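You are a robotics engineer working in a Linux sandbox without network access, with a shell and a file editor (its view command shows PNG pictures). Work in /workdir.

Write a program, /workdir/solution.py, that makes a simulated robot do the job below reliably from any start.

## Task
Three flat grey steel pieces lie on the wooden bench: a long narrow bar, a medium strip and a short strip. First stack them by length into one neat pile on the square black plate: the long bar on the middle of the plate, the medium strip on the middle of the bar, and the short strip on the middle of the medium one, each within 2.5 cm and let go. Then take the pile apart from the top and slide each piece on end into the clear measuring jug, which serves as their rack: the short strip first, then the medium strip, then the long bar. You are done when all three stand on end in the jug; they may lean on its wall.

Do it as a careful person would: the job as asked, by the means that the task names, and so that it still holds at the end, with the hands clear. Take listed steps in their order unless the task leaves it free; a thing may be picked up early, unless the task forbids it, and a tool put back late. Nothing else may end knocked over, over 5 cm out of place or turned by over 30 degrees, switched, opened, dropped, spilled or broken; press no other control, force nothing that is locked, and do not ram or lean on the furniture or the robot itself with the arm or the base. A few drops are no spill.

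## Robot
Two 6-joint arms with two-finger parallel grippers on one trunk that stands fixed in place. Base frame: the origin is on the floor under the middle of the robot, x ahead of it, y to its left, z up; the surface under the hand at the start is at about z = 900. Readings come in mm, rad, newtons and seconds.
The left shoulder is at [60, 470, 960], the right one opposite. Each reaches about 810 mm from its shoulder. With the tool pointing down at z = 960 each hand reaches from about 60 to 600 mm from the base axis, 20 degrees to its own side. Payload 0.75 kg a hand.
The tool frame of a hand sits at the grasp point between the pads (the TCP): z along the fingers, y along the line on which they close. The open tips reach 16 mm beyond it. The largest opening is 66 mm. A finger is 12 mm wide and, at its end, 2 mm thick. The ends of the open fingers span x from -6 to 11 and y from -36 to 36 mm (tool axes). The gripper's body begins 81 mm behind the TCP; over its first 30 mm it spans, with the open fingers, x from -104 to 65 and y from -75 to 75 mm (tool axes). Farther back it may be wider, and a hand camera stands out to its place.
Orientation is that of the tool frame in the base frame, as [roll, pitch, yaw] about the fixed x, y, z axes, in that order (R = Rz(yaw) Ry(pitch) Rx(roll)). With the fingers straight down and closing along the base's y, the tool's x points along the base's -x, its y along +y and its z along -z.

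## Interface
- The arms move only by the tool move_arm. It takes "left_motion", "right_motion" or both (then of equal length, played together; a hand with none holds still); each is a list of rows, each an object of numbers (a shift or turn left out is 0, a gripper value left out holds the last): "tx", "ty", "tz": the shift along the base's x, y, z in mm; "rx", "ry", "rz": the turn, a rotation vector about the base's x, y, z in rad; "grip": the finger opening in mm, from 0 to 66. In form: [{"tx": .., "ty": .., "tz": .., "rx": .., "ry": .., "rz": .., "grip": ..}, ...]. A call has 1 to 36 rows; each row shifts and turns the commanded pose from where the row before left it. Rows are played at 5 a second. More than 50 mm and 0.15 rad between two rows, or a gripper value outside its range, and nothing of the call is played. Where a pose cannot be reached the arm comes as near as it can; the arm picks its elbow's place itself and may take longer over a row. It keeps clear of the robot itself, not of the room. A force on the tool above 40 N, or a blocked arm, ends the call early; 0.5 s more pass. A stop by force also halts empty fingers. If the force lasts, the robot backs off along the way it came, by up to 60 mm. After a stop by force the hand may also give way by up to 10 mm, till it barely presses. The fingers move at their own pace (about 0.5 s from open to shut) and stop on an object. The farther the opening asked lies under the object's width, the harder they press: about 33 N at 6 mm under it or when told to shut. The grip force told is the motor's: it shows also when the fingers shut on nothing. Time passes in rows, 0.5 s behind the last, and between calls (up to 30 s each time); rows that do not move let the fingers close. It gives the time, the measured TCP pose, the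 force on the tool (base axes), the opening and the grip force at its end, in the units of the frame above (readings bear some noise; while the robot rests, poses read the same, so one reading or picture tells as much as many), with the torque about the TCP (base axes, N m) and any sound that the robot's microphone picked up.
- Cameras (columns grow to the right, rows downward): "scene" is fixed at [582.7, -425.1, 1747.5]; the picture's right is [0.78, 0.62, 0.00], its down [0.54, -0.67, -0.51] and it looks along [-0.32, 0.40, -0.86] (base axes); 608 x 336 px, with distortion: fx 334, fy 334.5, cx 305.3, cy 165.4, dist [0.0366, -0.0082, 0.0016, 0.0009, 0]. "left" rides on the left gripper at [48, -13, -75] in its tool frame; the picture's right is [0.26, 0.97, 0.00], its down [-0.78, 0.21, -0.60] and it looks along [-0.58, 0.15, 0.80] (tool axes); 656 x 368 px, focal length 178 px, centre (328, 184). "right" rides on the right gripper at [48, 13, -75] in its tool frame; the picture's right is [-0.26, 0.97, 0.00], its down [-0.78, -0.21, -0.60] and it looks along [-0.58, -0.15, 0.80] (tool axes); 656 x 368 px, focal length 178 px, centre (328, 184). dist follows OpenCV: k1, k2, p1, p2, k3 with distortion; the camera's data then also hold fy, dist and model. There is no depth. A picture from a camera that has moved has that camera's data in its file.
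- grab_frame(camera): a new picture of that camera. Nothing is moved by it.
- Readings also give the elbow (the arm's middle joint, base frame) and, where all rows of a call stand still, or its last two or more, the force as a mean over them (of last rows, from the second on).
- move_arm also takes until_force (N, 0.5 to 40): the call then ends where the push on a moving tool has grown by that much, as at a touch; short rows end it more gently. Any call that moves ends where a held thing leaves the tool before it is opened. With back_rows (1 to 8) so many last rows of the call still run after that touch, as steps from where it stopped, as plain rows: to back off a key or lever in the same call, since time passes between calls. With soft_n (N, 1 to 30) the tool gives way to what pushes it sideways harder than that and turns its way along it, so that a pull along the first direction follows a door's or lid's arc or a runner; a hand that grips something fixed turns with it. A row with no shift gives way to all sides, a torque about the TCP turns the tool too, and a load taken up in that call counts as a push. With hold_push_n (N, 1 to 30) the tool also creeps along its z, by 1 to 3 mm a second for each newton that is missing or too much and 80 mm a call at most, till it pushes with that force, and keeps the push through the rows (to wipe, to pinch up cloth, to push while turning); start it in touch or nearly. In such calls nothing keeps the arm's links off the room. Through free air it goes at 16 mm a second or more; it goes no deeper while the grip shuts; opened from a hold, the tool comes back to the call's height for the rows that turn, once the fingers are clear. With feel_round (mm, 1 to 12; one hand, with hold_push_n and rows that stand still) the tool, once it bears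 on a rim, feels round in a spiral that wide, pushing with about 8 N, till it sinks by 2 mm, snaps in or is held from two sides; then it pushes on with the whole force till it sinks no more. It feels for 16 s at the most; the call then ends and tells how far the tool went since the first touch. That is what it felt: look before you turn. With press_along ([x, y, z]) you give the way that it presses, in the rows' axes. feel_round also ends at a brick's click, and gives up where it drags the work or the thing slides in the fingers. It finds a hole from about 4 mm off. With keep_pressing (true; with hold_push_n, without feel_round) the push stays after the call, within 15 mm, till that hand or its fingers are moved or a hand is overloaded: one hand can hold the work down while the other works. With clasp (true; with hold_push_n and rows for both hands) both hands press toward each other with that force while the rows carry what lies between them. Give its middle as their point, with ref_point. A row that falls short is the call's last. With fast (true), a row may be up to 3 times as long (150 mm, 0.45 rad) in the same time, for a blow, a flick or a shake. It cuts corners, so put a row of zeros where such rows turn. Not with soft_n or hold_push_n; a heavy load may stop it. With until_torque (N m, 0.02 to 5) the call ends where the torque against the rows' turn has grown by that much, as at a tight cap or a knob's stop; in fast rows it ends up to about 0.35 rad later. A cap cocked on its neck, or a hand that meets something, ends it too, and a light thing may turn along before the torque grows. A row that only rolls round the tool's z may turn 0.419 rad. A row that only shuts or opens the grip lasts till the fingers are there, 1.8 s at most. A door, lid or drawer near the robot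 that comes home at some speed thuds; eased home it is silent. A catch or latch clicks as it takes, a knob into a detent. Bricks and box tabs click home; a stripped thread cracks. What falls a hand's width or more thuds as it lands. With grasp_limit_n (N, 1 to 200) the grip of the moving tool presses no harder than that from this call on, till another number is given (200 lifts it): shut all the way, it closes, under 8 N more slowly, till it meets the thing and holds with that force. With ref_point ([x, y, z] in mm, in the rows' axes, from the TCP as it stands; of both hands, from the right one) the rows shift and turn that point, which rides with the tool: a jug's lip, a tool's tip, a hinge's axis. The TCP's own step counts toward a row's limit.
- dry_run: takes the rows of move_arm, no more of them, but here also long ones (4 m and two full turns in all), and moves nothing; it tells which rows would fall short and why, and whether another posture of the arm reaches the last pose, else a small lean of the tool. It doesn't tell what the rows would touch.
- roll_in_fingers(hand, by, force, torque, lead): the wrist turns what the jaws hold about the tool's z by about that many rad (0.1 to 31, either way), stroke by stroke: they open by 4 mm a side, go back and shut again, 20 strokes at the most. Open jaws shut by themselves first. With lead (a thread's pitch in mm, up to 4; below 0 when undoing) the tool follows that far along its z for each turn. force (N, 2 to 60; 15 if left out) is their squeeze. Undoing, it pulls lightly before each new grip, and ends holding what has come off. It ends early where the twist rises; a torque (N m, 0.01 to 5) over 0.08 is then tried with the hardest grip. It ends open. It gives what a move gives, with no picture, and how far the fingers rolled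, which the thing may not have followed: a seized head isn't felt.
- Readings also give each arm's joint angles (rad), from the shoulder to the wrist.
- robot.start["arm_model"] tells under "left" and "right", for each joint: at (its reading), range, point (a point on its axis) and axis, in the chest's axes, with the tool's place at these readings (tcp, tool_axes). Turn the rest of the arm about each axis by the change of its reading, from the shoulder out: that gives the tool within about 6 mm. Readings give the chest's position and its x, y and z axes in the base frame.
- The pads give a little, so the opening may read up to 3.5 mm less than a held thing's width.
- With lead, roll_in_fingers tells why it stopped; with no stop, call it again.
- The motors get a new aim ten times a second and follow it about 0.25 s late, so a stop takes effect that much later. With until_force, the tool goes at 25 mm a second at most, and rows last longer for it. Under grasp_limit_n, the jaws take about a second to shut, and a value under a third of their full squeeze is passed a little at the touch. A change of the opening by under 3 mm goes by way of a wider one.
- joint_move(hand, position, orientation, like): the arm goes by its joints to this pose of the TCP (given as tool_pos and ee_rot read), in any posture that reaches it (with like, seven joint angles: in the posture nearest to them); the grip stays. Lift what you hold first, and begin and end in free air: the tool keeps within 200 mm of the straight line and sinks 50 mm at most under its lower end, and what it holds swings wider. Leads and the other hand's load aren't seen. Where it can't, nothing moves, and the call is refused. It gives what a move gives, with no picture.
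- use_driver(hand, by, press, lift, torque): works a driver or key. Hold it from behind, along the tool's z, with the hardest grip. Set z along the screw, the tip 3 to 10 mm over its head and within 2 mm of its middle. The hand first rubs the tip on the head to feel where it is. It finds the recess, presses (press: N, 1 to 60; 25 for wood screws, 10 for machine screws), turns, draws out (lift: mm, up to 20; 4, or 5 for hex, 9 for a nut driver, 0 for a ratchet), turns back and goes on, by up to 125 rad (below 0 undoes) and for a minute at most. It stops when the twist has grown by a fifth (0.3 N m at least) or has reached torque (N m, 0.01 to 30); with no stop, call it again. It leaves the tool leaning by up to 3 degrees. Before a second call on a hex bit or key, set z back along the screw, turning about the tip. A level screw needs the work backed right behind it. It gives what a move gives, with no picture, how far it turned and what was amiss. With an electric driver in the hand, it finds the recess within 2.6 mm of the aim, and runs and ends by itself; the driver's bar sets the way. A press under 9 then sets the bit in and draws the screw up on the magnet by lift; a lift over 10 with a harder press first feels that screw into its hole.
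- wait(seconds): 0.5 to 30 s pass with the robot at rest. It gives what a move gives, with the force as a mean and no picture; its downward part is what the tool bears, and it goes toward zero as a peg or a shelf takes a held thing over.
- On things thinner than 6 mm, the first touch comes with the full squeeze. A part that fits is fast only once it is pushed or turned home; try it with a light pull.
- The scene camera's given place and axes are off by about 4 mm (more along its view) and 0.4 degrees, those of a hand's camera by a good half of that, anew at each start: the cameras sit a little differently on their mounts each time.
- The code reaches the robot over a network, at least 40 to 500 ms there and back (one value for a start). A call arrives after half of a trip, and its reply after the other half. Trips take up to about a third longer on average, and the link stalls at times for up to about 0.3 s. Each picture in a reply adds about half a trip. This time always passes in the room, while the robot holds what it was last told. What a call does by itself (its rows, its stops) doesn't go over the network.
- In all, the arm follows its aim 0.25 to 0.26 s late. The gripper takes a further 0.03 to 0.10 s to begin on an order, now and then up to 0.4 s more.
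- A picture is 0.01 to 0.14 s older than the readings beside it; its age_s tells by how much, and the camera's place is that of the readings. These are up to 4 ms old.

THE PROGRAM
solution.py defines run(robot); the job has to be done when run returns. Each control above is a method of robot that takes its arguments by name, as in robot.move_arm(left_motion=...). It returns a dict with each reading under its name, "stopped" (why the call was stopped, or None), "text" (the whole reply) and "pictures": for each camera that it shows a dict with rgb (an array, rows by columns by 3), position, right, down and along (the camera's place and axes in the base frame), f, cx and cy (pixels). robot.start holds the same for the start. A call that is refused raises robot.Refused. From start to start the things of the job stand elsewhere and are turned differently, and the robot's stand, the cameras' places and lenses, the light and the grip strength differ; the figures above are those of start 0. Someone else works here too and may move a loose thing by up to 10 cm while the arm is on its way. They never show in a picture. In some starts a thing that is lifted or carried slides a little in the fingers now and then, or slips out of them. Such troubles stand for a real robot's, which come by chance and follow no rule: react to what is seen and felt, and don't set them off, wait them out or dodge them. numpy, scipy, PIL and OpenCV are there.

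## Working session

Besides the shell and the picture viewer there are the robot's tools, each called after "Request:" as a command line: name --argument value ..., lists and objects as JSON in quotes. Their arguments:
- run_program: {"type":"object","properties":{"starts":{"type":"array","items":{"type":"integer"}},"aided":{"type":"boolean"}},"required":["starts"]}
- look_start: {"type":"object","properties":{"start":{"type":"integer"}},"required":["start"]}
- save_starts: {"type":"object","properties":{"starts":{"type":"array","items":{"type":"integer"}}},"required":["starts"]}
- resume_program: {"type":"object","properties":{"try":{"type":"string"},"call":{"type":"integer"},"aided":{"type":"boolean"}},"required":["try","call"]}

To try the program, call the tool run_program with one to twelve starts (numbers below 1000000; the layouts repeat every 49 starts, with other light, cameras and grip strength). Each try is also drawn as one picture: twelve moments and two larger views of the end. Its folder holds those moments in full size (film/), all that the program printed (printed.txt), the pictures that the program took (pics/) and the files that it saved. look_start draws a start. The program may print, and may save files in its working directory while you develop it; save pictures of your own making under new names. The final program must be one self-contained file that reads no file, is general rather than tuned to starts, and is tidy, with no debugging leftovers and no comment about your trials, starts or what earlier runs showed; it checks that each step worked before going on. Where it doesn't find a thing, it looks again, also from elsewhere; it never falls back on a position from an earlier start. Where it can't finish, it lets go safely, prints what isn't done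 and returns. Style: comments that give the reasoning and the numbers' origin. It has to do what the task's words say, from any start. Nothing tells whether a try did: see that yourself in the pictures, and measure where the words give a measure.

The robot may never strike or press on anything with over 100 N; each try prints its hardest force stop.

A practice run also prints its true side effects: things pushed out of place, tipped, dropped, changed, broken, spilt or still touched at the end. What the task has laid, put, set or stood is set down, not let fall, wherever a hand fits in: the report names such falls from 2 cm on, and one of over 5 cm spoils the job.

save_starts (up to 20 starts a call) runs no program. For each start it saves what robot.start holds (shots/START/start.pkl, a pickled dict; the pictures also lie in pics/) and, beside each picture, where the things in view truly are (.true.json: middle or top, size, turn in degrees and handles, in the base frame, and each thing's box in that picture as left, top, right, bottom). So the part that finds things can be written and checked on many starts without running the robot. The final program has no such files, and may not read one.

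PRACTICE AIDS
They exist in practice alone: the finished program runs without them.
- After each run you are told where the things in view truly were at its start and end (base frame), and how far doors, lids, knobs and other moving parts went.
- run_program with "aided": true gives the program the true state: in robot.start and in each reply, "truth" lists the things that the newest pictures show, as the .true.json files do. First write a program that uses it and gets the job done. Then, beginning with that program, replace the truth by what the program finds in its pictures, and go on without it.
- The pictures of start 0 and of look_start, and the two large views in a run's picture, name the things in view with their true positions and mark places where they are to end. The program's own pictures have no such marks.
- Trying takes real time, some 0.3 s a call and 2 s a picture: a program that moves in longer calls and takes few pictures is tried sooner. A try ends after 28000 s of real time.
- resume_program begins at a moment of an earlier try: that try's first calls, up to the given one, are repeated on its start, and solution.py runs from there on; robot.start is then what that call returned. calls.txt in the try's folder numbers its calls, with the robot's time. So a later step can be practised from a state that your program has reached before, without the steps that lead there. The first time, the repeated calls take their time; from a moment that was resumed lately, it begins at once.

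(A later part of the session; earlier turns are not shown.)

```bash
cd /workdir; cat src/p3.py
```

```text
# ---------------------------------------------------------------------------------- planning

# Costs are counted so that LIMIT is what cannot be done, and a second handling costs RELAY.
LIMIT, RELAY = 100.0, 40.0
TILTS = np.arange(-20, 46, 5) * DEG
HOVER = 45.0  # how far back along the fingers the hand stops for a last look
# The pieces are 8 or 10 thick; on a pile the fingertips stay this far above the one below.
SPARE = 2.3
# How far from its end a piece is pinched to let it swivel. More is safer against slipping, but the
# fingers then go deeper into the jug, and the weight has less leverage.
INSET = {SHORT: 20.0, MEDIUM: 28.0, BAR: 55.0}
HANG = 15 * DEG  # how far short of the vertical the pads' friction leaves a piece that hangs
# Where a piece's foot goes, from the jug's axis away from the hand, and how far it leans that way.
# The strips lean on the far wall, one before the other; the bar gets the near wall to itself.
RACK = {SHORT: (8.0, 8 * DEG), MEDIUM: (-10.0, 12 * DEG), BAR: (-27.0, -8 * DEG)}
# The gripper's rail, the housing ahead of it, and the camera behind.
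HAND_BODY = np.concatenate([block((-25, 25), (-75, 75), (-81, -115), (2, 7, 2)),
                            block((-104, -60), (-25, 25), (-81, -135), (2, 3, 2)),
                            block((42, 65), (-30, 30), (-68, -111), (2, 3, 2))])


def over(value, easy, limit):
    """A cost that is 0 up to `easy` and reaches LIMIT at `limit`."""
    return LIMIT * np.maximum((value - easy) / (limit - easy), 0) ** 2


def outside(*beyond):
    """The signed distance to a box, from how far a point lies beyond it in each direction."""
    return np.sqrt(sum(np.maximum(b, 0) ** 2 for b in beyond)) + np.minimum(np.maximum.reduce(beyond), 0)


def hand_points(opening):
    z = np.arange(16, -66, -9.0)
    x0, x1, _, y = (np.interp(-z, -FINGER[:, 0], FINGER[:, k]) for k in range(1, 5))
    return np.concatenate([HAND_BODY] + [np.stack([x, side * (opening / 2 + y), z], -1)
                                         for x in (x0, x1) for side in (-1, 1)])


def backed_off(T, distance):
    return shifted(T, -np.asarray(distance)[..., None] * T[..., :3, 2])


def pinch(place, height, flip, tilt, offset):
    """The pose that pinches a piece `offset` ahead of its middle with the fingertips at `height`."""
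    yaw = place[..., 2] + flip
    T = hand_pose(place * [1, 1, 0] + heading(yaw) * np.asarray(offset)[..., None], yaw, tilt, Held.TIPS)
    return shifted(T, UP * (height - tip_height(T))[..., None])


class Planner:
    """Chooses grips, places and ways by what they cost in reach and in room around the jug."""

    def __init__(self, world):
        self.world = world
        self.random = np.random.default_rng(0)
        self.bare = None  # where the bench is free, in squares of 10 mm
        self.jug_top = JUG_RIM  # or that of the bar, once it stands in it

    # -- single poses

    def jug_distance(self, points, hollow=False):
        world = self.world
        if JUG not in world.lying:  # not found yet: keep above the height of its rim
            return points[..., 2] - JUG_RIM
        x, y, z = np.moveaxis(points - world.frame(JUG)[:3, 3], -1, 0)
        radius = np.hypot(x, y)
        wall = radius - jug_radius(np.minimum(z, JUG_RIM))
        distance = outside(np.abs(wall + WALL / 2) - WALL / 2 if hollow else wall, z - self.jug_top)
        aside = np.abs(wrap(BEARINGS[:, None] - BEARINGS[world.handle_bearings()])).min(1)
        index = np.round(np.arctan2(y, x) / BEARINGS[1]).astype(int)
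        for half_turns, reach, low, high in ((0, HANDLE_REACH, 930, 1041), (1, SPOUT_REACH, 1025, JUG_RIM)):
            k = (index + half_turns * len(BEARINGS) // 2) % len(BEARINGS)
            out = radius * np.cos(aside)[k]
            distance = np.minimum(distance, outside(np.maximum(out - reach, RIM_RADIUS - out),
                                                    radius * np.sin(aside)[k] - 12, np.maximum(z - high, low - z)))
        return distance

    def room(self, side, T, opening, held=None, hollow=False):
        """The least distance of the hand, its load and the arm from the jug."""
        arm = self.world.arms[side]
        points = hand_points(opening)
        if held:
            points = np.concatenate([points, carry(held.frame, body(held.name, (9, 2, 1)))])
        wrist, elbow = arm.wrist(T)[..., None, :], arm.elbow(arm.joints(T))[..., None, :]
        links = np.concatenate([wrist + np.linspace(0, 1, 9)[:, None] * (elbow - wrist),
                                wrist + np.array([[35.0], [70.0]]) * T[..., None, :3, 2],
                                elbow + np.array([[0.15], [0.3], [0.45]]) * (arm.shoulder - elbow)], -2)
        return np.minimum(self.jug_distance(carry(T, points), hollow).min(-1),
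                          self.jug_distance(links).min(-1) - 38)  # the links' radius

    def strain(self, side, T):
        """The cost of coming near a joint's stop, a straight elbow or a straight wrist."""
        arm = self.world.arms[side]
        _, rise, elbow, roll, bend, spin = np.moveaxis(self.world.joints(side, T), -1, 0) / DEG
        to_wrist = arm.wrist(T) - arm.shoulder
        return (over(rise, 18, 10.5) + over(elbow, 34, 21) + over(elbow, 135, 155)
                + over(length(to_wrist), arm.upper + arm.fore - 5, arm.upper + arm.fore + 15)
                + over(length(to_wrist[..., :2]), 150, 80) + over(bend, 28, 12) + over(bend, 114, 125)
                + over(np.abs(roll), 110, 160) + over(np.abs(spin), 120, 168))

    def cost(self, side, T, opening, held=None, hollow=False, room=28.0):
        cost = np.array(self.strain(side, T))
        near = cost < 4 * LIMIT  # the rest is out of the question anyway
        cost[near] += over(self.room(side, T[near], opening, held, hollow), room, -5 if hollow else 2)
        if held:  # the pads hold 0.09 N m or more, which is the bar's weight 18 mm off them
            cost += over(length((T[..., :3, :3] @ (held.frame[:3, 3] - Held.TIPS))[..., :2]), 14, 40)
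        return cost

    # -- grips and places

    def tip_level(self, name):
        """The height that the fingertips go down to beside a piece."""
        under = self.world.lying[name][0]
        return under if under < BENCH + 0.5 else under + SPARE

    def finger_room(self, name, T):
        """How much free space lies beside a piece where the fingers come down, on either side."""
        along, side, gap = grid([-14, 0, 12], [1, -1], np.arange(1, 25))
        yaw = yaw_and_tilt(T)[0]
        points = carry(pose(turn(2, yaw), carry(T, Held.TIPS[None])[..., 0, :]),
                       np.stack([along, side * (SIZE[name][1] / 2 + gap), 0 * gap], -1))
        free = self.world.ground(points, [name]) < self.tip_level(name) + 0.5
        return np.cumprod(free.reshape(yaw.shape + (3, 2, 24)).all(-3), -1).sum(-1)

    def grips(self, side, name, places, height, offset):
        """The poses and costs of pinching a piece at `places`: by place, by side and by tilt."""
        T = pinch(np.asarray(places)[..., None, None, :], height, np.array([[0], [np.pi]]), TILTS, offset)
        opening = min(SIZE[name][1] + 16, OPEN)
        cost = np.maximum(self.cost(side, T, opening), self.cost(side, backed_off(T, HOVER), opening))
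        # Nearly upright fingers hold best, and the camera sees most.
        return T, cost + ((TILTS - 10 * DEG) / (8 * DEG)) ** 2

    def picks(self, side, name, offset):
        """Like grips, for a piece as it lies among its neighbours."""
        T, cost = self.grips(side, name, self.world.place(name), self.tip_level(name), offset)
        return T, cost + over(self.finger_room(name, T).min(-1), 17, 5)

    def end_offset(self, name):
        return INSET[name] - SIZE[name][0] / 2

    def crowding(self, name, places, but=()):
        """The cost of laying a piece at `places` for how near it comes to other things."""
        points = carry(pose(turn(2, places[..., 2]), places * [1, 1, 0] + UP * (BENCH + 35)), body(name, (12, 3, 1)))
        cost = over(self.jug_distance(points).min(-1), 25, 3)
        for other in self.world.flat_things([name, *but]):
            cost = cost + over(self.world.gap(other, points).min(-1), 26, 5)
        return cost

    def pile_height(self, name):
        """The height of a piece's underside in the finished pile."""
        return BENCH + SIZE[PLATE][2] + sum(SIZE[n][2] for n in PIECES[:PIECES.index(name)])

    def map_bench(self, picture):
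        """Note where the bench is free but for the job's flat things, by a scene picture."""
        points = np.stack(np.meshgrid(np.arange(80) * 10, np.arange(-60, 61) * 10, BENCH, indexing="ij"), -1)[:, :, 0]
        pixels = picture.pixels(self.world.camera(picture), points)
        wood = (picture.grey(sample(picture.rgb, pixels)) < 0.5) & (sample(picture.blind(None, [], 0), pixels) < 0.2)
        self.bare = wood | (self.world.ground(points, margin=14) > BENCH)

    def free_spots(self, name, near):
        """Places on bare wood, amid the things, where a piece can lie; the nearest first."""
        spots = np.stack(grid(np.arange(320, 621, 30), np.arange(-400, 441, 30), np.arange(0, 180, 30) * DEG), -1)
        spots = spots[self.crowding(name, spots) < 1]
        points = carry(pose(turn(2, spots[:, 2]), spots * [1, 1, 0]), body(name, (9, 3, 1), 12.0))
        x, y = np.round(points[..., 0] / 10).astype(int), np.round(points[..., 1] / 10).astype(int) + 60
        spots = spots[self.bare[x, y].mean(-1) > 0.93]
        if not len(spots):
            raise Stuck(f"there is no room to lay the {name} down")
        return spots[np.argsort(length(spots[:, :2] - near[:2]))[:500]]

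    def relay(self, name, onward):
        """The cheapest way to lay a piece on a free spot from which it can go on.

        `onward` gives the cost of going on from places. Returns the cost, the arm,
        the grip's offset and the spot.
        """
        place = self.world.place(name)
        spots = self.free_spots(name, place)
        extra = onward(spots) + length((spots - place)[:, :2]) / 40 + np.abs(wrap(spots[:, 2] - place[2], np.pi)) * 2
        choices = []
        for side in self.world.arms:
            for offset in (0.0, self.end_offset(name)):
                pick = self.picks(side, name, offset)[1].min(-2)
                if pick.min() < 2 * LIMIT:
                    put = self.grips(side, name, spots, BENCH, offset)[1].min(-2)
                    # By its end a piece has to be stood up and laid down again, at any tilt.
                    cost = extra + (put.min(-1) + pick.min() + RELAY if offset else (put + pick).min(-1))
                    choices.append((cost.min(), side, offset, spots[np.argmin(cost)]))
        return min(choices, key=lambda choice: choice[0], default=(np.inf,))

    def piling(self, side, name, place):
        """The cost of putting a piece on the pile, by the tilt of the hand."""
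        return self.grips(side, name, place, self.pile_height(name), 0.0)[1].min(-2)

    def pile_yaw(self):
        """The pile's direction that makes building it and taking it apart cheapest."""
        world = self.world
        places = np.stack(grid(*world.place(PLATE)[:2, None], np.arange(0, 180, 6) * DEG), -1)
        total = self.crowding(BAR, places, [PLATE])
        racking = {side: self.rack_yaw(side)[0] for side in world.arms}
        for name in PIECES:
            height = self.pile_height(name)
            pick = {side: self.picks(side, name, 0.0)[1].min(-2) for side in world.arms}
            put = {side: self.piling(side, name, places) for side in world.arms}
            any_put = np.minimum.reduce([cost.min(-1) for cost in put.values()])
            relayed = RELAY + min(min(cost.min() for cost in pick.values()), LIMIT) + any_put
            total += np.minimum.reduce([(pick[side] + put[side]).min(-1) for side in world.arms] + [relayed])
            for side in world.arms:
                end = self.grips(side, name, places, height + SPARE, self.end_offset(name))[1].min((-2, -1))
                racking[side] = racking[side] + np.minimum(end, RELAY + any_put)
        return places[np.argmin(total + np.minimum.reduce(list(racking.values()))), 2]

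    # -- standing a piece up and into the jug

    @staticmethod
    def arc(grip, reach, share, tilt):
        """Poses that raise a pinched end until the piece hangs, while the hand tilts to `tilt`.

        With `share` 1 the hand swings about the far end, `reach` away; with less, that end
        slides along. The last two of the twelve poses lift it off.
        """
        yaw, first = yaw_and_tilt(grip)
        part = np.arange(1, 13) / 12
        angle = np.minimum(part * 1.2, 1) * 65 * DEG
        height = reach * np.sin(angle) + np.maximum(part * 6 - 5, 0) * (reach * (1 - np.sin(65 * DEG)) + 22)
        ahead = np.asarray(share)[..., None] * reach * (1 - np.cos(angle))
        points = carry(grip, Held.TIPS[None]) + heading(yaw) * ahead[..., None] + UP * height[:, None]
        return hand_pose(points, yaw, first + (np.asarray(tilt)[..., None] - first) * part, Held.TIPS)

    def lift(self, side, name, grip, swing):
        """The best arc from a grip, which comes as near to the swing wanted as there is room for."""
        share, tilt = grid([0.9, 0.6, 0.3, 0, -0.4], np.linspace(yaw_and_tilt(grip)[1], swing + HANG, 5))
        arcs = self.arc(grip, SIZE[name][0] - INSET[name], share, tilt)
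        cost = self.cost(side, arcs, SIZE[name][1]).mean(-1) + 8 * (0.9 - share) + 6 * np.abs(swing + HANG - tilt)
        return arcs[np.argmin(cost)]

    def retilt(self, side, T, held, tilt):
        """A pose near T, as high or higher, in which the hand can take on this tilt."""
        ahead, aside, higher, turned = grid([-60, 0, 50, 100], [-60, 0, 60], [0, 40, 80, 130], np.arange(-3, 4) * 15 * DEG)
        yaw = yaw_and_tilt(T)[0]
        shift = np.stack([ahead, aside, higher], -1)
        poses = hand_pose(carry(T, Held.TIPS[None]) + shift @ turn(2, yaw).T, yaw + turned, tilt, Held.TIPS)
        hanging = Held(held.name, tilt - HANG, held.ahead, held.above)
        cost = self.cost(side, poses, SIZE[held.name][1], hanging, room=40) + length(shift) / 10 + np.abs(turned) * 10
        return poses[np.argmin(cost)]

    def in_jug(self, held, yaw, height, entry_lean):
        """Poses that have a hanging piece's foot at these heights on its way into the jug."""
        foot, lean = RACK[held.name]
        part = np.clip((np.asarray(height) - JUG_FLOOR) / (JUG_RIM + 25 - JUG_FLOOR), 0, 1)
        points = (self.world.frame(JUG)[:3, 3] + heading(yaw) * (foot + (-8 - foot) * part)[..., None]
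                  + UP * np.asarray(height)[..., None])
        return hand_pose(points, yaw, held.swing - lean - (entry_lean - lean) * part, held.foot)

    def slide_in(self, side, held, yaw):
        """The cost of sliding a hanging piece into the jug, and the lean at which it enters.

        Far from the shoulder the hand cannot get high enough over the jug, so the foot goes first.
        """
        lean = RACK[held.name][1]
        entries = np.arange(min(lean, 0), -41 * DEG, -8 * DEG)
        T = self.in_jug(held, np.asarray(yaw)[..., None, None], np.linspace(JUG_FLOOR, JUG_RIM + 30, 5), entries[:, None])
        cost = self.cost(side, T, SIZE[held.name][1] + 8, held, hollow=True, room=12).max(-1) + (lean - entries) * 25
        return cost.min(-1), entries[np.argmin(cost, -1)]

    def best_swing(self, side, name, yaw):
        """The swing at which a piece goes into the jug best, and the cost of that."""
        swings = np.arange(20, 66, 5) * DEG
        cost = np.array([self.slide_in(side, Held(name, s, -self.end_offset(name), 0.0), yaw)[0] + s * 20 for s in swings])
        return cost.min(0), swings[np.argmin(cost, 0)]

    def rack_yaw(self, side):
        """The cost of racking all three with this arm, and the hand's heading for it."""
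        yaws = self.world.arms[side].bearing(self.world.place(JUG)) + np.arange(-4, 5) * 12 * DEG
        cost = sum(self.best_swing(side, name, yaws)[0] for name in PIECES) + np.abs(np.arange(-4, 5))
        return cost.min(), yaws[np.argmin(cost)]

    # -- viewpoints and ways

    def floor_room(self, T, held):
        """How high the fingertips and their load are over the flat things."""
        points = FINGERTIP[2:4] if not held else np.concatenate([FINGERTIP[2:4], carry(held.frame, body(held.name, (3, 2, 1)))])
        points = carry(T, points)
        return (points[..., 2] - self.world.ground(points, margin=45)).min(-1)

    def viewpoint(self, side, point, held, opening, avoid=()):
        """A pose from which the hand's camera sees `point`, unlike the views in `avoid`."""
        arm = self.world.arms[side]
        # The fingers hide the picture's lower half, and a load its middle.
        distance, aside, turned, tilt = grid([230, 280, 340, 420], np.array([-35, 35] if held else [-30, 0, 30]) * DEG,
                                             np.arange(-2, 3) * 22 * DEG, np.arange(-10, 51, 10) * DEG)
        sight = np.stack([-0.17 * np.cos(aside), np.sin(aside), np.cos(aside)], -1)
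        T = hand_pose(point, arm.bearing(point) + turned, tilt, arm.mount[:3, 3] + sight * distance[:, None])
        cost = (self.cost(side, T, opening, held, room=60) + over(self.floor_room(T, held), 50, 15)
                + distance / 40 + np.abs(aside) * 4 + np.abs(turned) * 4 + (tilt / (20 * DEG)) ** 2)
        for other in avoid:
            cost += 40 * np.exp(-(length(T[:, :3, 3] - other[:3, 3]) / 150) ** 2)
        best = np.argmin(cost)
        return T[best] if cost[best] < LIMIT else None

    def route(self, side, start, goal, held, opening):
        """A smooth way from one pose to another, as closely spaced poses.

        It is a Bezier curve in radius, bearing and height about the shoulder, and in the hand's
        yaw and tilt. Its three inner points are found by trying ever smaller random changes.
        """
        arm = self.world.arms[side]

        def polar(T):
            yaw, tilt = yaw_and_tilt(T)
            bearing = arm.bearing(T[:3, 3])
            return np.array([length((T[:3, 3] - arm.shoulder)[:2]), bearing, T[2, 3], wrap(yaw - bearing), tilt])

        ends = np.array([polar(start), polar(goal)])

        def curve(inner, count):
            t = np.linspace(0, 1, count)[:, None]
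            weights = np.array([1, 4, 6, 4, 1]) * t ** np.arange(5) * (1 - t) ** np.arange(4, -1, -1)
            radius, bearing, z, spin, tilt = np.moveaxis(weights[:, 1:4] @ inner + weights[:, ::4] @ ends, -1, 0)
            points = arm.shoulder * [1, 1, 0] + heading(bearing) * radius[..., None] + UP * z[..., None]
            return hand_pose(points, bearing + spin, tilt)

        def trouble(T):
            cost = self.cost(side, T, opening, held, room=45) + over(self.floor_room(T, held), 32, 2)
            if held:  # a load stays over the middle of the bench, short of the clutter at its back
                points = carry(T @ held.frame, body(held.name, (3, 1, 1)))
                cost += over(points[..., 1, 0], 320, 120) + over(points[..., 0].max(-1), 660, 860)
            return cost

        def price(inner):
            T = curve(inner, 24)
            steps, cost = strides(T), trouble(T)
            along = 1 + np.minimum(cost[..., 1:] + cost[..., :-1], 5000) / 12
            if held:  # and low, in case it slips
                along = along + np.maximum(T[..., 1:, 2, 3] - max(ends[:, 2]), 0) / 200
            return (steps * along).sum(-1) + cost.max(-1)

        straight = ends[0] + np.array([[0.25], [0.5], [0.75]]) * (ends[1] - ends[0])
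        best = straight
        if trouble(curve(straight, 24)).max() > max(trouble(np.stack([start, goal])).max(), 3) + 1:
            size = np.array([90, 0.12, 90, 0.25, 0.25])
            higher, nearer, tilted = grid([0, 60, 150, 250, 380], [0, -100, -220, 120], [0, 0.35])
            tried = straight + np.stack([nearer, 0 * higher, higher, 0 * higher, tilted], -1)[:, None]
            for scale in (1, 0.8, 0.6, 0.45, 0.3, 0.2, 0.12):
                elite = tried[np.argsort(price(tried))[:4]]
                tried = np.concatenate([elite, np.repeat(elite, 20, 0) + scale * size * self.random.normal(size=(80, 3, 5))
                                        * (self.random.random((80, 3, 5)) < 0.5)])
            best = tried[np.argmin(price(tried))]
        way = curve(best, 401)
        cost = trouble(way[::5])
        if cost.max() > 1.3 * max(cost[0], cost[-1], LIMIT):
            raise Stuck(f"the {side} arm has no free way")
        return way


def strides(T):
    """The lengths of the steps between successive poses; a turn counts as a 200 mm lever's way."""
    change = np.diff(T, axis=-3)
    return np.maximum(length(change[..., :3, 3]), 200 * np.sqrt((change[..., :3, :3] ** 2).sum((-2, -1)) / 2))
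```

```bash
cd /workdir; cat src/p4.py; cat src/devhook.py; cat mk.sh
```

```text
# ------------------------------------------------------------------------------------ moving

FIRM = 200.0  # as a limit on the grip this means none
# Grips under which a piece swivels, yet which bear five times its weight.
LOOSE = {SHORT: 12.0, MEDIUM: 14.0, BAR: 15.0}


class Hand:
    """Moves one arm through true poses.

    Rows shift the arm's aim, which the soft joints miss by up to a centimetre. So each call starts
    from the pose that was read, and makes up for what the one before has missed.
    """

    def __init__(self, robot, planner, side):
        self.robot, self.planner, self.world, self.side = robot, planner, planner.world, side
        self.held, self.width = None, robot.start[side + "_gripper_width"]
        # Out of the other arm's way and out of the scene camera's view of the bench.
        self.home = hand_pose(np.array([300, 560 if side == "left" else -560, 1180]), 0.0, 20 * DEG)

    @property
    def pose(self):
        return self.world.true_pose(self.side, self.world.readings[self.side])

    def call(self, rows, **options):
        try:
            reply = self.robot.move_arm(**{self.side + "_motion": rows}, **options)
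        except self.robot.Refused as refusal:
            raise Stuck(f"a move was refused: {refusal}")
        stopped = reply["stopped"]
        if stopped:  # give the fingers time to shut, if they have lost their load
            reply = self.robot.wait(seconds=1)
        self.world.readings = {side: arm.reading(reply) for side, arm in self.world.arms.items()}
        self.width = reply[self.side + "_gripper_width"]
        if self.held and not self.holds(self.held.name):
            name, self.held = self.held.name, None
            raise Stuck(f"the {name} has slipped out of the fingers")
        if stopped:
            raise Stuck(f"the {self.side} arm was stopped: {stopped}")

    def holds(self, name):
        return -6 < self.width - SIZE[name][1] < 4  # the pads give by up to 3.5

    def grip(self, opening, force=FIRM):
        self.call([{"grip": float(min(opening, OPEN))}], grasp_limit_n=force)

    def play(self, poses):
        """Go through the poses, with a row to each unless that would be too long."""
        readings = [self.world.readings[self.side],
                    *self.world.arms[self.side].tool(self.world.joints(self.side, np.asarray(poses)))]
        rows = []
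        for a, b in zip(readings, readings[1:]):
            twist = np.r_[(b - a)[:3, 3], Rotation.from_matrix(b[:3, :3] @ a[:3, :3].T).as_rotvec()]
            parts = 1 + int(max(length(twist[:3]) / 45, length(twist[3:]) / 0.14))
            rows += [dict(zip(("tx", "ty", "tz", "rx", "ry", "rz"), (twist / parts).tolist()))] * parts
        for first in range(0, len(rows), 36):
            self.call(rows[first:first + 36])

    def follow(self, way, stride):
        """Go along closely spaced poses, at most `stride` a row, and slower at the ends."""
        distance = np.r_[0, np.cumsum(strides(way))]
        count = 1 + int(1.4 * distance[-1] / stride)
        part = np.arange(1, count + 1) / count
        marks = distance[-1] * (part - 0.4 * np.sin(2 * np.pi * part) / (2 * np.pi))
        poses = way[np.searchsorted(distance, marks - 1e-6)]
        # The first and last 40 mm are calls of their own, since the tight spots lie there.
        for chunk in np.split(poses, np.unique(np.searchsorted(marks, [40, distance[-1] - 40]))):
            if len(chunk):
                self.play(chunk)

    def slide(self, shift, stride=12.0):
        """Go in a straight line."""
        way = shifted(self.pose, np.linspace(0, 1, 60)[:, None] * shift)
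        self.follow(way, stride)
        self.settle(way[-1], 8.0)

    def glide(self, goal):
        """Go slowly and directly to a pose nearby."""
        start, part = self.pose, np.linspace(0, 1, 60)[:, None]
        twist = Rotation.from_matrix(goal[:3, :3] @ start[:3, :3].T).as_rotvec()
        self.follow(pose(Rotation.from_rotvec(part * twist).as_matrix() @ start[:3, :3],
                         start[:3, 3] + part * (goal - start)[:3, 3]), 15.0)

    def settle(self, goal, tolerance=2.0):
        for _ in range(8):
            if strides(np.stack([self.pose, goal]))[0] < tolerance:
                break
            self.play([goal])

    def travel(self, goal):
        self.follow(self.planner.route(self.side, self.pose, goal, self.held, self.width), 24.0 if self.held else 36.0)
        self.settle(goal, 6.0)

    def back_off(self):
        self.slide(-HOVER * self.pose[:3, 2])

    def park(self):
        if length((self.pose - self.home)[:3, 3]) > 60:
            self.travel(self.home)

    def lower(self, way, probe, beyond, slow=6.0):
        """Lower the tool's point `probe` until something bears it, or to `beyond` under its goal.

        `way` gives the pose for each height over the goal. The force reading is mostly friction,
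        so a touch is told by the hand staying behind its aim, which presses with 2 N a mm.
        Returns the height of the touch over the goal, or None.
        """
        def height(T):
            return carry(T, probe[None])[0, 2] - carry(way(0.0), probe[None])[0, 2]

        first = now = height(self.pose)
        lost = 0.0
        while now > 0.6 - beyond:
            # The joints' friction has to be taken up first, so the hand may lag for the first 10 mm.
            under_way = first - now > 10
            step = min(2.5 if under_way and lost > 2 else np.clip(now - slow, 2.5, 12.0), now + beyond)
            self.play([way(now - step)])
            gone, now = now - height(self.pose), height(self.pose)
            lost = lost + step - gone if gone < 0.7 * step and (under_way or first - now <= 10) else 0.0
            # A touch that comes too early has to prove itself by more of a push.
            if gone < 0.35 * step and lost > (3.5 + np.clip(now - 3, 0, 6) if under_way else 25):
                self.call([{"tz": float(lost + 2)}])
                return now
        return None

    def descend(self, goal, beyond):
        """Like lower, along the fingers to the pose `goal`, and straight down past it."""
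        def way(height):
            return backed_off(goal, height / -goal[2, 2]) if height > 0 else shifted(goal, UP * height)

        return self.lower(way, Held.TIPS, beyond)

    def picture(self):
        data = self.robot.grab_frame(camera=self.side)["pictures"][self.side]
        return Picture(self.side, data, self.width, self.held)

    def look(self, wanted=()):
        """Learn from a picture, and return which of the wanted things it shows."""
        picture = self.picture()
        if self.held and self.held.hangs:
            self.gauge(picture)
        return self.world.study(picture, wanted)

    def gauge(self, picture):
        """See how the load hangs. Where the picture does not tell, it is taken to hang as before."""
        swings = self.held.swing + np.arange(-30, 21, 2) * DEG
        picture.held = self.held = self.world.gauge(picture, self.held, swings) or self.held


# ----------------------------------------------------------------------------------- the job

ATTEMPTS = 8  # how often a step may go wrong before the job is given up
UNDER = {BAR: PLATE, MEDIUM: BAR, SHORT: MEDIUM}
ENTRY = JUG_RIM + 30 - JUG_FLOOR  # the height over the jug's floor at which a piece waits


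class Job:
    """The steps of the job. Each acts on what was last seen, and raises Stuck if that proves wrong."""

    def __init__(self, robot):
        self.robot = robot
        self.world = World({side: Arm(side, robot.start) for side in ("left", "right")})
        self.world.readings = {side: arm.reading(robot.start) for side, arm in self.world.arms.items()}
        self.planner = Planner(self.world)
        self.hands = {side: Hand(robot, self.planner, side) for side in self.world.arms}
        self.pile_was_built, self.racked = False, []
        self.racking = None  # the arm that fills the jug, and its heading

    def use(self, side):
        """The hand on that side, with the other one out of its way."""
        for hand in self.hands.values():
            if hand.side != side:
                hand.park()
        return self.hands.get(side)

    # -- looking

    def overview(self, wanted):
        picture = Picture("scene", self.robot.grab_frame(camera="scene")["pictures"]["scene"])
        seen = self.world.study(picture, wanted)
        if self.planner.bare is None:
            self.planner.map_bench(picture)
        return seen

    def inspect(self, side, point, wanted, views):
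        """Look at a point with a hand's camera, from elsewhere than the `views` had so far."""
        hand = self.hands[side]
        view = self.planner.viewpoint(side, np.array([*point[:2], BENCH + 20]), hand.held, hand.width, views)
        if view is None:
            return set()
        views.append(view)
        self.use(side).travel(view)
        return hand.look(wanted)

    def take_stock(self):
        """Find all things that are not in the jug: by the scene camera, else by those of the hands."""
        world, views = self.world, []
        self.use(None)
        wanted = [name for name in (PLATE, *PIECES, JUG) if name not in self.racked]
        seen = self.overview(wanted)

        def missing():  # what lies under a piece that was seen needs no proof of its own
            return [name for name in wanted if name not in seen and not (
                name in world.flat_things() and seen.intersection(world.lying_on(name)))]

        for name in missing():
            for side in self.hands:
                if name in missing() and name in world.lying:
                    seen |= self.inspect(side, world.place(name), [name], views)
        for name in missing():
            world.lying.pop(name, None)
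        if missing():
            self.use(None)
            seen |= self.overview(missing())
        for side, sign in (("left", 1), ("right", -1)):
            for x, y in ((400, 100), (550, 100), (400, 330), (550, 330), (270, 200)):
                if missing():
                    seen |= self.inspect(side, (x, sign * y), missing(), views)
        if missing():
            raise Stuck("not found: " + ", ".join(missing()))

    def survey(self):
        """Find the things, and let each hand see them, which shows how its arm errs."""
        self.take_stock()
        world = self.world
        for side in ("right", "left"):
            views, shoulder = [], world.arms[side].shoulder
            for name in sorted(world.flat_things(), key=lambda n: length((world.place(n) - shoulder)[:2])):
                if len(views) < 2:
                    self.inspect(side, world.place(name), [], views)
        self.study_jug()
        return True

    def study_jug(self):
        """Look at the jug from several sides, until it is clear where its handle points."""
        world, views = self.world, []
        side = min(self.hands, key=lambda s: length((world.place(JUG) - world.arms[s].shoulder)[:2]))
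        for _ in range(4):
            if world.handle_bearings().sum() <= 8:
                break
            self.inspect(side, world.place(JUG), [JUG], views)

    # -- picking up and setting down

    def approach(self, hand, plan, wanted):
        """Hover over the best of the poses from `plan` until a look no longer shifts it.

        Returns that pose, and which of the wanted things were seen.
        """
        goal, seen = None, set()
        for _ in range(5):
            poses, cost = plan()
            poses, cost = poses.reshape(-1, 4, 4), cost.ravel()
            change = 0 * cost if goal is None else strides(np.stack(np.broadcast_arrays(poses, goal), 1))[:, 0]
            best = np.argmin(cost + np.minimum(change / 3, 15))
            if cost[best] > 1.5 * LIMIT:
                break
            if goal is not None and change[best] < 12:
                hand.settle(backed_off(poses[best], HOVER), 3.0)
                return poses[best], seen
            goal = poses[best]
            hand.travel(backed_off(goal, HOVER))
            seen = hand.look(wanted)
        raise Stuck(f"the {hand.side} hand cannot get to its place")

    def pick(self, side, name, offset, onward=0.0):
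        """Pinch a piece `offset` ahead of its middle. `onward` is the cost of each tilt later on."""
        hand, world, planner = self.use(side), self.world, self.planner

        def plan():
            poses, cost = planner.picks(side, name, offset)
            return poses, cost + np.minimum(onward - np.min(onward), LIMIT)

        grip, seen = self.approach(hand, plan, [name])
        if name not in seen or world.lying_on(name):
            raise Stuck(f"the {name} does not lie as it did")
        on_bench = planner.tip_level(name) == BENCH
        if not on_bench:
            # On a pile the fingers must stop within the piece's 8 mm, so they feel its top first.
            top = world.height_at(name, carry(grip, Held.TIPS[None])[0])
            hand.grip(6)
            touch = hand.descend(shifted(grip, UP * (top - tip_height(grip))), 7.0)
            if touch is None or touch > 7:
                raise Stuck(f"the {name} does not lie at the height thought")
            world.feel(side, top)
            hand.slide(-35 * grip[:3, 2])
            grip = shifted(grip, UP * (top - SIZE[name][2] + SPARE - tip_height(grip)))
        # Each finger comes down in the middle of the free space on its side.
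        left, right = np.clip((planner.finger_room(name, grip) - 4) / 2, 1.5, 8.0)
        grip = shifted(grip, grip[:3, 1] * (left - right) / 2)
        hand.grip(SIZE[name][1] + left + right)
        touch = hand.descend(grip, 8.0 if on_bench else 0.0)
        if touch is not None and touch > 4.5:
            raise Stuck(f"a finger has come down on something beside the {name}")
        if touch is not None and on_bench:
            world.feel(side, BENCH)
        hand.grip(0, LOOSE[name] if offset else FIRM)
        if not hand.holds(name):
            raise Stuck(f"the fingers have missed the {name}")
        hand.held = Held.between(name, hand.pose, world.frame(name))
        del world.lying[name]

    def let_go(self, hand):
        """Open the fingers on a piece that lies flat, draw back, and see where it lies."""
        name, frame = hand.held.name, hand.pose @ hand.held.frame
        self.world.put(name, [frame[0, 3], frame[1, 3], np.arctan2(frame[1, 0], frame[0, 0])], 4.0)
        hand.held = None
        hand.grip(SIZE[name][1] + 16)
        hand.back_off()
        hand.grip(OPEN)
        if name not in hand.look([name]):
            raise Stuck(f"the {name} does not lie where it was put")

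    def put(self, hand, aim, watched=()):
        """Set a level piece down on the place that `aim` gives; the `watched` things bear on that."""
        world, held = self.world, hand.held

        def plan():
            frames = [world.lying_frame(held.name, place, world.resting(held.name, place))
                      for place in (aim(), aim() + UP * np.pi)]
< truncated lines 323-351 >
...nd.glide(planner.retilt(hand.side, hand.pose, hand.held, swing + hang))
            else:
                break
        hand.grip(0)

    def lay_down(self, hand, spots):
        """Lay what a hand holds on the best of the spots; a hanging piece foot first."""
        planner, held = self.planner, hand.held
        spots = np.concatenate([spots, spots + UP * np.pi])
        far = length(spots[:, :2] - hand.pose[:2, 3]) / 20
        if not held.hangs:
            tilt = held.swing + np.pi / 2
            cost = planner.cost(hand.side, pinch(spots, BENCH + HOVER / 2, 0.0, tilt, -held.ahead), OPEN, held)
            return self.put(hand, lambda: spots[np.argmin(cost + far)])
        half, tilt = SIZE[held.name][0] / 2, held.swing + HANG
        feet = spots * [1, 1, 0] + heading(spots[:, 2]) * half + UP * (BENCH + 2)
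        upright = hand_pose(feet, spots[:, 2], tilt, held.foot)
        flat = pinch(spots[:, None], BENCH, 0.0, TILTS, -held.ahead)
        flat_cost = planner.cost(hand.side, flat, OPEN) + np.abs(TILTS - 15 * DEG) * 10
        best = np.argmin(planner.cost(hand.side, shifted(upright, 20 * UP), hand.width, held) + flat_cost.min(-1) + far)
        hand.travel(shifted(upright[best], HOVER * UP))
        hand.lower(lambda height: shifted(upright[best], height * UP), held.foot, 25.0, 15.0)
        hand.grip(0, LOOSE[held.name])
        grip = flat[best, np.argmin(flat_cost[best])]
        for poses in np.array_split(planner.arc(grip, half + held.ahead, 1.0, tilt)[9:0:-1], 4):
            hand.play(poses)
        hand.descend(grip, 10.0)
        hand.held = Held(held.name, yaw_and_tilt(hand.pose)[1] - np.pi / 2, held.ahead, held.above)
        self.let_go(hand)

    def relay(self, name, onward, direct=np.inf):
        """Move a piece to a free spot if it goes on from there for less than `direct`."""
        if direct < RELAY:
            return False
        cost, *how = self.planner.relay(name, onward)
        if cost + RELAY >= direct:
            return False
        side, offset, spot = how
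        hand = self.hands[side]
        if offset:
            self.pick(side, name, offset)
            self.stand_up(hand, 10 * DEG)
        else:
            self.pick(side, name, 0.0, self.planner.grips(side, name, spot, BENCH, 0.0)[1].min(-2))
            hand.back_off()
        self.lay_down(hand, spot[None])
        return True

    def uncover(self, names):
        """Move the topmost of these pieces out of the way, if there is any."""
        for name in reversed(self.world.flat_things()):
            if name in names:
                if not self.relay(name, lambda spots: 0.0):
                    raise Stuck(f"the {name} is in the way and out of reach")
                return True
        return False

    # -- the pile

    def piled(self, name):
        """Whether a piece lies well within the 25 mm allowed, and squarely enough to bear the next."""
        world = self.world
        off = world.place(name) - world.place(UNDER[name])
        along, across = np.abs(off[:2] @ turn(2, world.place(name)[2])[:2, :2])
        return (abs(world.lying[name][0] - self.planner.pile_height(name)) < 1 and np.hypot(along, across) < 17
                and (name == BAR or across < 9 and abs(wrap(off[2], np.pi)) < 10 * DEG))

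    def build_pile(self):
        """Do one handling toward the pile. Returns whether it is finished."""
        world, planner = self.world, self.planner
        name = next((name for name in PIECES if not self.piled(name)), None)
        if name is None:
            self.pile_was_built = True
            return True
        under, later = UNDER[name], PIECES[PIECES.index(name) + 1:]
        if self.uncover([other for other in later if other in world.lying_on(name) + world.lying_on(PLATE)]):
            return False
        yaw = planner.pile_yaw() if name == BAR else None

        def aim():
            return np.r_[world.place(under)[:2], yaw] if name == BAR else world.place(under)

        put = {side: planner.piling(side, name, aim()) for side in self.hands}
        direct, side = min(((planner.picks(s, name, 0.0)[1] + put[s]).min(), s) for s in self.hands)
        if not self.relay(name, lambda spots: np.minimum.reduce([
                (planner.grips(s, name, spots, BENCH, 0.0)[1] + put[s]).min((-2, -1)) for s in self.hands]), direct):
            self.pick(side, name, 0.0, put[side])
            self.hands[side].back_off()
            self.put(self.hands[side], aim, [PLATE, *PIECES[:PIECES.index(name)]])
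        return False

    # -- the jug

    def choose_racking(self):
        """The arm and the heading for all three pieces, so that they come to lean like books."""
        choices = []
        for side in self.hands:
            cost, yaw = self.planner.rack_yaw(side)
            cost += sum(min(self.planner.picks(side, name, self.planner.end_offset(name))[1].min(), 1.5 * RELAY)
                        for name in PIECES if name not in self.racked)
            choices.append((cost, side, yaw))
        return min(choices)[1:]

    def rack_next(self):
        """Do one handling toward the jug. Returns whether all three stand in it."""
        planner = self.planner
        name = next((name for name in reversed(PIECES) if name not in self.racked), None)
        if name is None:
            return True
        if self.uncover(self.world.lying_on(name)):
            return False
        if not self.racked or planner.best_swing(self.racking[0], name, self.racking[1])[0] > LIMIT:
            self.racking = self.choose_racking()
        (side, yaw), offset = self.racking, planner.end_offset(name)
        if not self.relay(name, lambda spots: planner.grips(side, name, spots, BENCH, offset)[1].min((-2, -1)),
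                          planner.picks(side, name, offset)[1].min()):
            self.pick(side, name, offset)
            self.stand_up(self.hands[side], planner.best_swing(side, name, yaw)[1])
            self.slide_in(self.hands[side], yaw)
        return False

    def slide_in(self, hand, yaw):
        """Stand the hanging piece on the jug's floor and let go of it."""
        world, planner, name, views = self.world, self.planner, hand.held.name, []
        for _ in range(4):
            # The piece hides what is straight under it, so the hand looks at the jug from aside.
            seen = self.inspect(hand.side, world.place(JUG), [JUG], views)
            cost, lean = planner.slide_in(hand.side, hand.held, yaw)
            if cost > 2 * LIMIT:
                raise Stuck("the jug stands out of reach")

            def way(height):
                return planner.in_jug(hand.held, yaw, JUG_FLOOR + height, lean)

            hand.travel(way(ENTRY))
            place = world.place(JUG)
            seen |= self.overview([JUG])
            if not seen or length((world.place(JUG) - place)[:2]) > 8:
                continue
            hand.gauge(hand.picture())
            hand.settle(way(ENTRY), 3.0)
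            touch = hand.lower(way, hand.held.foot, 12.0, 12.0)
            if touch is not None and touch < 18:
                hand.held = None
                self.racked.append(name)
                return self.leave_jug(hand, name)
            hand.follow(way(np.linspace(carry(hand.pose, hand.held.foot[None])[0, 2] - JUG_FLOOR, ENTRY + 10, 60)), 15.0)
        raise Stuck(f"the {name} does not go into the jug")

    def leave_jug(self, hand, name):
        # Within the rim the fingers have room to open by 4 mm a side.
        hand.grip(SIZE[name][1] + (20 if name == BAR else 8))
        self.robot.wait(seconds=1)
        hand.slide(UP * (max(INSET[name], JUG_RIM - tip_height(hand.pose)) + 35))
        hand.grip(OPEN)
        if name == BAR:
            self.planner.jug_top = JUG_FLOOR + SIZE[BAR][0]
        hand.look([JUG])

    # -- when something goes wrong

    def free_hands(self):
        """Get the hands clear of what they are at, and lay down what they hold."""
        for hand in self.hands.values():
            if not hand.held and self.planner.floor_room(hand.pose, None) < 20:
                hand.grip(OPEN)
            if self.planner.floor_room(hand.pose, hand.held) < 20:
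                hand.back_off()
            if hand.held:
                self.lay_down(hand, self.planner.free_spots(hand.held.name, hand.pose[:3, 3]))
            hand.grip(OPEN)

    def persist(self, step):
        """Repeat a step until it reports that it is finished, taking stock after each mishap."""
        mishaps, trouble = 0, None
        for _ in range(4 * ATTEMPTS):
            try:
                if trouble:
                    self.free_hands()
                    self.take_stock()
                    self.study_jug()
                    trouble = None
                if step():
                    return
            except Stuck as stuck:
                mishaps, trouble = mishaps + 1, stuck
                print(f"Trying again: {stuck}.")
                if mishaps == ATTEMPTS:
                    break
        raise trouble or Stuck("the pieces keep having to be moved")

    def do(self):
        for hand in self.hands.values():  # the hands start only just above the jug's rim
            hand.slide(90 * UP, 30.0)
        for step in (self.survey, self.build_pile, self.rack_next):
            self.persist(step)
        self.use(None)


def run(robot):
    job = Job(robot)
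    try:
        job.do()
        print("Done: the pile was built, and all three pieces stand in the jug.")
    except Stuck as stuck:
        print(f"Given up: {stuck}.")


# ---- practice logging (not part of the final file)
import pickle as _pk, time as _tm, traceback as _tb, copy as _cp
np.set_printoptions(precision=1, suppress=True, linewidth=220)
_TN={BAR:'sawn flat bar',MEDIUM:'long butt strip',SHORT:'short butt strip',PLATE:'scaly cover plate',JUG:'water jug'}
_L=dict(calls=[],looks=[],lines=[],T={},clock=0.,job=None)
def _log(*a): _L['lines'].append(f"[{len(_L['calls']):3d} {_L['clock']:5.0f}] "+' '.join(str(x) for x in a))
def _tplace(n):
    t=_L['T'][_TN[n]];c=np.array(t['centre'],float);a=np.radians(t['yaw'])
    if n==JUG:c=c-14.5*heading(a)
    return np.array([c[0],c[1],a])
def _errs(w):
    return ' '.join(f"{n[:3]}{(lambda d:np.r_[d[:2],wrap(d[2],np.pi/(2 if n==PLATE else 1))/DEG*(n!=JUG)])(w.place(n)-_tplace(n))}" for n in w.lying if _TN[n] in _L['T'])
class _Robot:
    def __init__(s,r): s._r=r;s.start=r.start;s.Refused=r.Refused;s._note(r.start)
    def _note(s,rep):
        for t in rep.get('truth') or []: _L['T'][t['name']]=t
        _L['clock']=rep.get('clock',_L['clock'])
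    def __getattr__(s,k):
        def f(**kw):
            rep=getattr(s._r,k)(**kw);s._note(rep)
            _L['calls'].append((k,kw,{a:b for a,b in rep.items() if a not in('pictures',)}))
            if rep.get('stopped'): _log('STOPPED',rep['stopped'])
            return rep
        return f
def _snap(w):
    c=_cp.copy(w);return _pk.loads(_pk.dumps({k:v for k,v in c.__dict__.items() if k!='arms'}))
def _hd(h): return None if h is None else (h.name,float(h.swing),float(h.ahead),float(h.above))
_pi=Picture.__init__
def _pinit(s,source,data,opening=OPEN,held=None): _pi(s,source,data,opening,held);s.data=dict(data)
Picture.__init__=_pinit
_st,_rl,_ga,_rf=World.study,World.relocate,World.gauge,World.refine
def _study(w,pic,wanted):
    e=dict(kind='study',source=pic.source,data=pic.data,opening=pic.opening,held=_hd(pic.held),wanted=list(wanted),before=_snap(w),T=dict(_L['T']),call=len(_L['calls']));_L['looks'].append(e)
    _L['sc']=[];_L['found']={};t0=_tm.process_time();c0=w.camera(pic);seen=_st(w,pic,wanted);e['after']=_snap(w)
    _log(f"  look#{len(_L['looks'])-1}",pic.source,'cam',(w.camera(pic)-c0)[:3,3],'found',{(n or 'f')[:3]:round(float(v),1) for n,v in _L['found'].items()},' '.join(_L['sc']),'seen',[n[:3] for n in seen],_errs(w),'H%d'%w.handle_bearings().sum(),'%.1fs'%(_tm.process_time()-t0))
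    return seen
def _relocate(w,pic,n):
    r=_rl(w,pic,n);d=w.place(n)-r[1];_L['sc'].append(f"{n[:3]}={r[0]:.2f}"+(f"/{length(d[:2]):.0f}" if n in w.lying else ''));return r
def _refine(w,pic,st):
    f=_rf(w,pic,st);_L['found']=f;return f
def _gauge(w,pic,held,sw):
    _L['looks'].append(dict(kind='gauge',source=pic.source,data=pic.data,opening=pic.opening,held=_hd(held),before=_snap(w),T=dict(_L['T']),call=len(_L['calls'])))
    h=_ga(w,pic,held,sw);T=w.tool(pic);t=_L['T'].get(_TN[held.name]);g=h or held
    _log(f"  gauge#{len(_L['looks'])-1} {'ok' if h else 'FAILED'} tilt {yaw_and_tilt(T)[1]/DEG:.0f} swing {held.swing/DEG:.0f}->{g.swing/DEG:.1f} ahead {held.ahead:.0f}->{g.ahead:.1f} above {g.above:.1f}",*(('true hang',round(90-t['tilt'],1),'err',(T@g.frame)[:3,3]-t['centre']) if t else ()))
    return h
World.study,World.relocate,World.gauge,World.refine=_study,_relocate,_gauge,_refine
def _short(x):
    if isinstance(x,Hand): return x.side
    if isinstance(x,np.ndarray) and x.shape==(4,4): return f"{np.round(x[:3,3])} yt{np.round(np.array(yaw_and_tilt(x))/DEG)}"
    if callable(x) or isinstance(x,np.ndarray) and x.size>4: return ''
    if isinstance(x,float): return f'{x:.2f}'
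    return str(x)
def _wrap(cls,name,after=None):
    f=getattr(cls,name)
    def g(s,*a,**k):
        if after is None: _log(name,getattr(s,'side',''),*map(_short,a))
        r=f(s,*a,**k)
        if after: _log(after(s,a,r))
        return r
    setattr(cls,name,g)
for _n in('pick','put','stand_up','lay_down','slide_in','leave_jug','take_stock','let_go','free_hands'): _wrap(Job,_n)
def _true(s):
    t=s.held and _L['T'].get(_TN[s.held.name]);return f" held err {(s.pose@s.held.frame)[:3,3]-t['centre']} tilt {t['tilt']} z {t['foot_top_z']}" if t else ''
_wrap(Hand,'travel',lambda s,a,r:f"  travel {s.side} {_short(a[0])} off {(s.pose-a[0])[:3,3]} room {s.planner.room(s.side,s.pose,s.width,s.held):.0f}"+_true(s))
_wrap(Hand,'lower',lambda s,a,r:f"  lower -> {r if r is None else round(r,1)} off {(s.pose-a[0](0.))[:3,3]}"+_true(s))
_wrap(Hand,'grip',lambda s,a,r:f"  grip {a} -> {s.width}"+_true(s))
_wrap(Planner,'relay',lambda s,a,r:f"  relay? {a[0]} {[_short(x) for x in r]}")
_wrap(Job,'choose_racking',lambda s,a,r:f"racking {r[0]} {r[1]/DEG:.0f}")
_run=run
def run(robot):
    import builtins
    global print
    def print(*a): builtins.print(f"[{_L['clock']:.0f}]",*a);_log('PRINT',*a)
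    t0=_tm.process_time()
    try: _run(_Robot(robot))
    except Exception: print(_tb.format_exc())
    finally:
        builtins.print('calls',len(_L['calls']),'looks',len(_L['looks']),'cpu %.0f'%(_tm.process_time()-t0))
        open('log.txt','w').write('\n'.join(_L['lines'])+'\n')
        _pk.dump(dict(start={k:v for k,v in robot.start.items()},calls=_L['calls'],looks=_L['looks']),open('log.pkl','wb'))
#!/bin/sh
cd /workdir; cat src/p1.py src/p2.py src/p3.py src/p4.py > final.py
if [ "$1" = final ]; then cp final.py solution.py; else cat final.py src/devhook.py > solution.py; fi
python -c "import solution" && wc -l solution.py
```

```bash
cd /workdir; sed -n 318,356p src/p4.py; cat fr5.py; cat cl.py; cat lk.py; cat ed.py
```

```text
        world, held = self.world, hand.held

        def plan():
            frames = [world.lying_frame(held.name, place, world.resting(held.name, place))
                      for place in (aim(), aim() + UP * np.pi)]
            poses = np.array(frames) @ np.linalg.inv(held.frame)
            return poses, np.maximum(*[self.planner.cost(hand.side, backed_off(poses, back), hand.width + 16, held)
                                       for back in (0.0, HOVER)])

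        goal, _ = self.approach(hand, plan, watched)
        # If the pile is gone from under it, the piece goes on down to the bench.
        touch = hand.descend(goal, tip_height(goal) - BENCH + 10)
        if touch is None or touch > 20:
            raise Stuck(f"the {held.name} does not come to rest where it should")
        self.let_go(hand)

    def stand_up(self, hand, swing):
        """Raise the pinched end until the piece hangs at about this swing, then clamp it."""
        name, planner = hand.held.name, self.planner
        for poses in np.split(planner.lift(hand.side, name, hand.pose, swing), 4):
            hand.play(poses)
        hand.settle(poses[-1], 6.0)
        force = LOOSE[name]
        for _ in range(4):
            tilt = yaw_and_tilt(hand.pose)[1]
            hand.held = Held(name, tilt - HANG, hand.held.ahead, hand.held.above)
            hand.gauge(hand.picture())
            hang = tilt - hand.held.swing
            if hang > 2 * HANG:
                force *= 0.8
                hand.grip(0, force)
            elif hand.held.swing < swing - 7 * DEG:
                hand.held = Held(name, swing + hang - HANG, hand.held.ahead, hand.held.above)
                hand.glide(planner.retilt(hand.side, hand.pose, hand.held, swing + hang))
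            else:
                break
        hand.grip(0)

    def lay_down(self, hand, spots):
exec(open('src/p1.py').read())
import pickle,sys
np.set_printoptions(precision=1,suppress=True,linewidth=220)
def data(run,h,upto=10000):
    L=pickle.load(open(run+'/log.pkl','rb'));s=L['start'];arm=Arm(h,s);q=arm.joints(arm.reading(s));out=[];load=False
    for i,(k,kw,r) in enumerate(L['calls'][:upto]):
        if h+'_tool_pos' not in r: continue
        T=arm.reading(r);q1=arm.joints(T)
        if h+'_motion' in kw:
            rows=np.array([[row.get(x,0) for x in('tx','ty','tz','rx','ry','rz')] for row in kw[h+'_motion']],float)
            bad=bool(r['stopped']) or 'out of reach' in r['text'] or (len(rows)==1 and T[2,3]<(1022 if load else 955)) or not rows.any()
            out.append(dict(i=i+1,q0=q,q1=q1,rows=rows,bad=bad,load=load,T=T))
        load=r[h+'_finger_force']>5 and r[h+'_gripper_width']>10;q=q1
    return arm,out
def model(arm,q,load,p):
    T=arm.tool(q);w=arm.wrist(T);rs=length((w-arm.shoulder)[:2])/600;re=length((w-arm.elbow(q))[:2])/300
    h=np.abs(np.array([p[0],p[1]+p[2]*rs+p[11]*load,p[3]+p[4]*re,p[5],p[6],p[7]]))*1e-3
    b=np.array([0,p[8]*rs+p[12]*load*rs,p[9]*re+p[13]*load*re,0,p[10],0])*1e-3
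    return h,b
def sim(sets,p,verbose=False):
    res=[]
    for arm,o in sets:
        s=np.zeros(6)
        for e in o:
            q=e['q0'].copy();h,b=model(arm,q,e['load'],p);s=np.clip(s,-h,h);C=arm.tool(q+b+s)
            for row in e['rows']:
                C=nudged(C,row);a=arm.joints(C);h,b=model(arm,q,e['load'],p);q=np.clip(q,a-b-h,a-b+h)
            h,b=model(arm,q,e['load'],p);q=np.clip(q,a-b-h,a-b+h)
            s=np.clip(a-b-e['q1'],-h,h)
            if not e['bad']:
                res.append(np.r_[(arm.tool(q)-e['T'])[:3,3],(q-e['q1'])[3:]*200,(e['rows'][:,:3].sum(0)+arm.tool(e['q0'])[:3,3]-e['T'][:3,3])])
                if verbose: print(e['i'],len(e['rows']),res[-1],(q-e['q1'])*1e3)
    return np.array(res)
if __name__=='__main__':
    sets=[data(r,h,int(u)) for r,u in (a.split(':') for a in sys.argv[1:]) for h in('left','right')]
    p=np.array([4,10,10,8,4,3,7,4,5,-10,5,0,0,0.]);p0=p.copy()
    f=least_squares(lambda p:np.r_[sim(sets,p)[:,:6].ravel(),(p-p0)*.1],p,loss='soft_l1',f_scale=2,diff_step=None,max_nfev=12,x_scale=3,jac='2-point')
    r=sim(sets,f.x);print(f.x,len(r));print('model err pct 50/90/99',np.percentile(length(r[:,:3]),[50,90,99]),'naive',np.percentile(length(r[:,6:]),[50,90,99]))
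import pickle,sys,numpy as np
np.set_printoptions(precision=1,suppress=True,linewidth=220)
L=pickle.load(open(sys.argv[1]+'/log.pkl','rb'));a,b=int(sys.argv[2]),int(sys.argv[3]);last={}
for i,(k,kw,r) in enumerate(L['calls']):
    h='left' if 'left_motion' in kw else 'right' if 'right_motion' in kw else None
    if h and a<=i+1<=b:
        rows=kw[h+'_motion'];d=np.array([[q.get(x,0) for x in('tx','ty','tz','rx','ry','rz')] for q in rows]).sum(0);p=np.array(r[h+'_tool_pos'])
        T={t['name']:t for t in r.get('truth') or []}
        print(i+1,h[0],len(rows),'cmd',d[:3],d[3:]*57.3,'got',p-last[h],'at',p,'F',r[h+'_contact_force'],'w',r[h+'_gripper_width'],rows[0].get('grip',''),*[(n[:5],T[n]['centre'],T[n].get('tilt')) for n in T if any(n.startswith(x) for x in sys.argv[4:])])
    elif a<=i+1<=b: print(i+1,k,kw)
    for s in('left','right'):
        if s+'_tool_pos' in r: last[s]=np.array(r[s+'_tool_pos'])
"""replay logged looks: python lk.py run idx...  (-r: rerun study; -p plain)"""
import sys,pickle,time
exec(open('t1.py').read().split("if __name__")[0]);exec(open('src/p3.py').read())
def world_of(L,snap):
    w=World({h:Arm(h,L['start']) for h in('left','right')});w.__dict__.update(pickle.loads(pickle.dumps(snap)));return w
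def held_of(t): return None if t is None else Held(*t)
def pic_of(e): return Picture(e['source'],e['data'],e['opening'],held_of(e['held']))
if __name__=='__main__':
    a=[x for x in sys.argv[1:] if not x.startswith('-')];L=pickle.load(open(a[0]+'/log.pkl','rb'));ims=[]
    for i in map(int,a[1:]):
        e=L['looks'][i];pic=pic_of(e)
        if '-r' in sys.argv and e['kind']=='study':
            w=world_of(L,e['before']);print(i,w.study(pic,e['wanted']),errs(w,e['T']) if e['T'] else '')
        else: w=world_of(L,e.get('after',e['before']));w2=world_of(L,e['before']);w2.prepare(pic)
        im=pic.rgb[:,:,::-1].clip(0,255).astype(np.uint8).copy() if '-p' in sys.argv else show(w,pic)
        cv2.putText(im,str(i),(5,18),0,.6,(0,255,255),2);ims.append(cv2.resize(im,(656,368)))
    cv2.imwrite('dev/a.png',mont(ims,3 if len(ims)>4 else 2))
def edit(f,pairs):
    p=open(f).read()
    for a,b in pairs:
        assert p.count(a)==1,(f,p.count(a),a)
        p=p.replace(a,b)
    open(f,'w').write(p)
```

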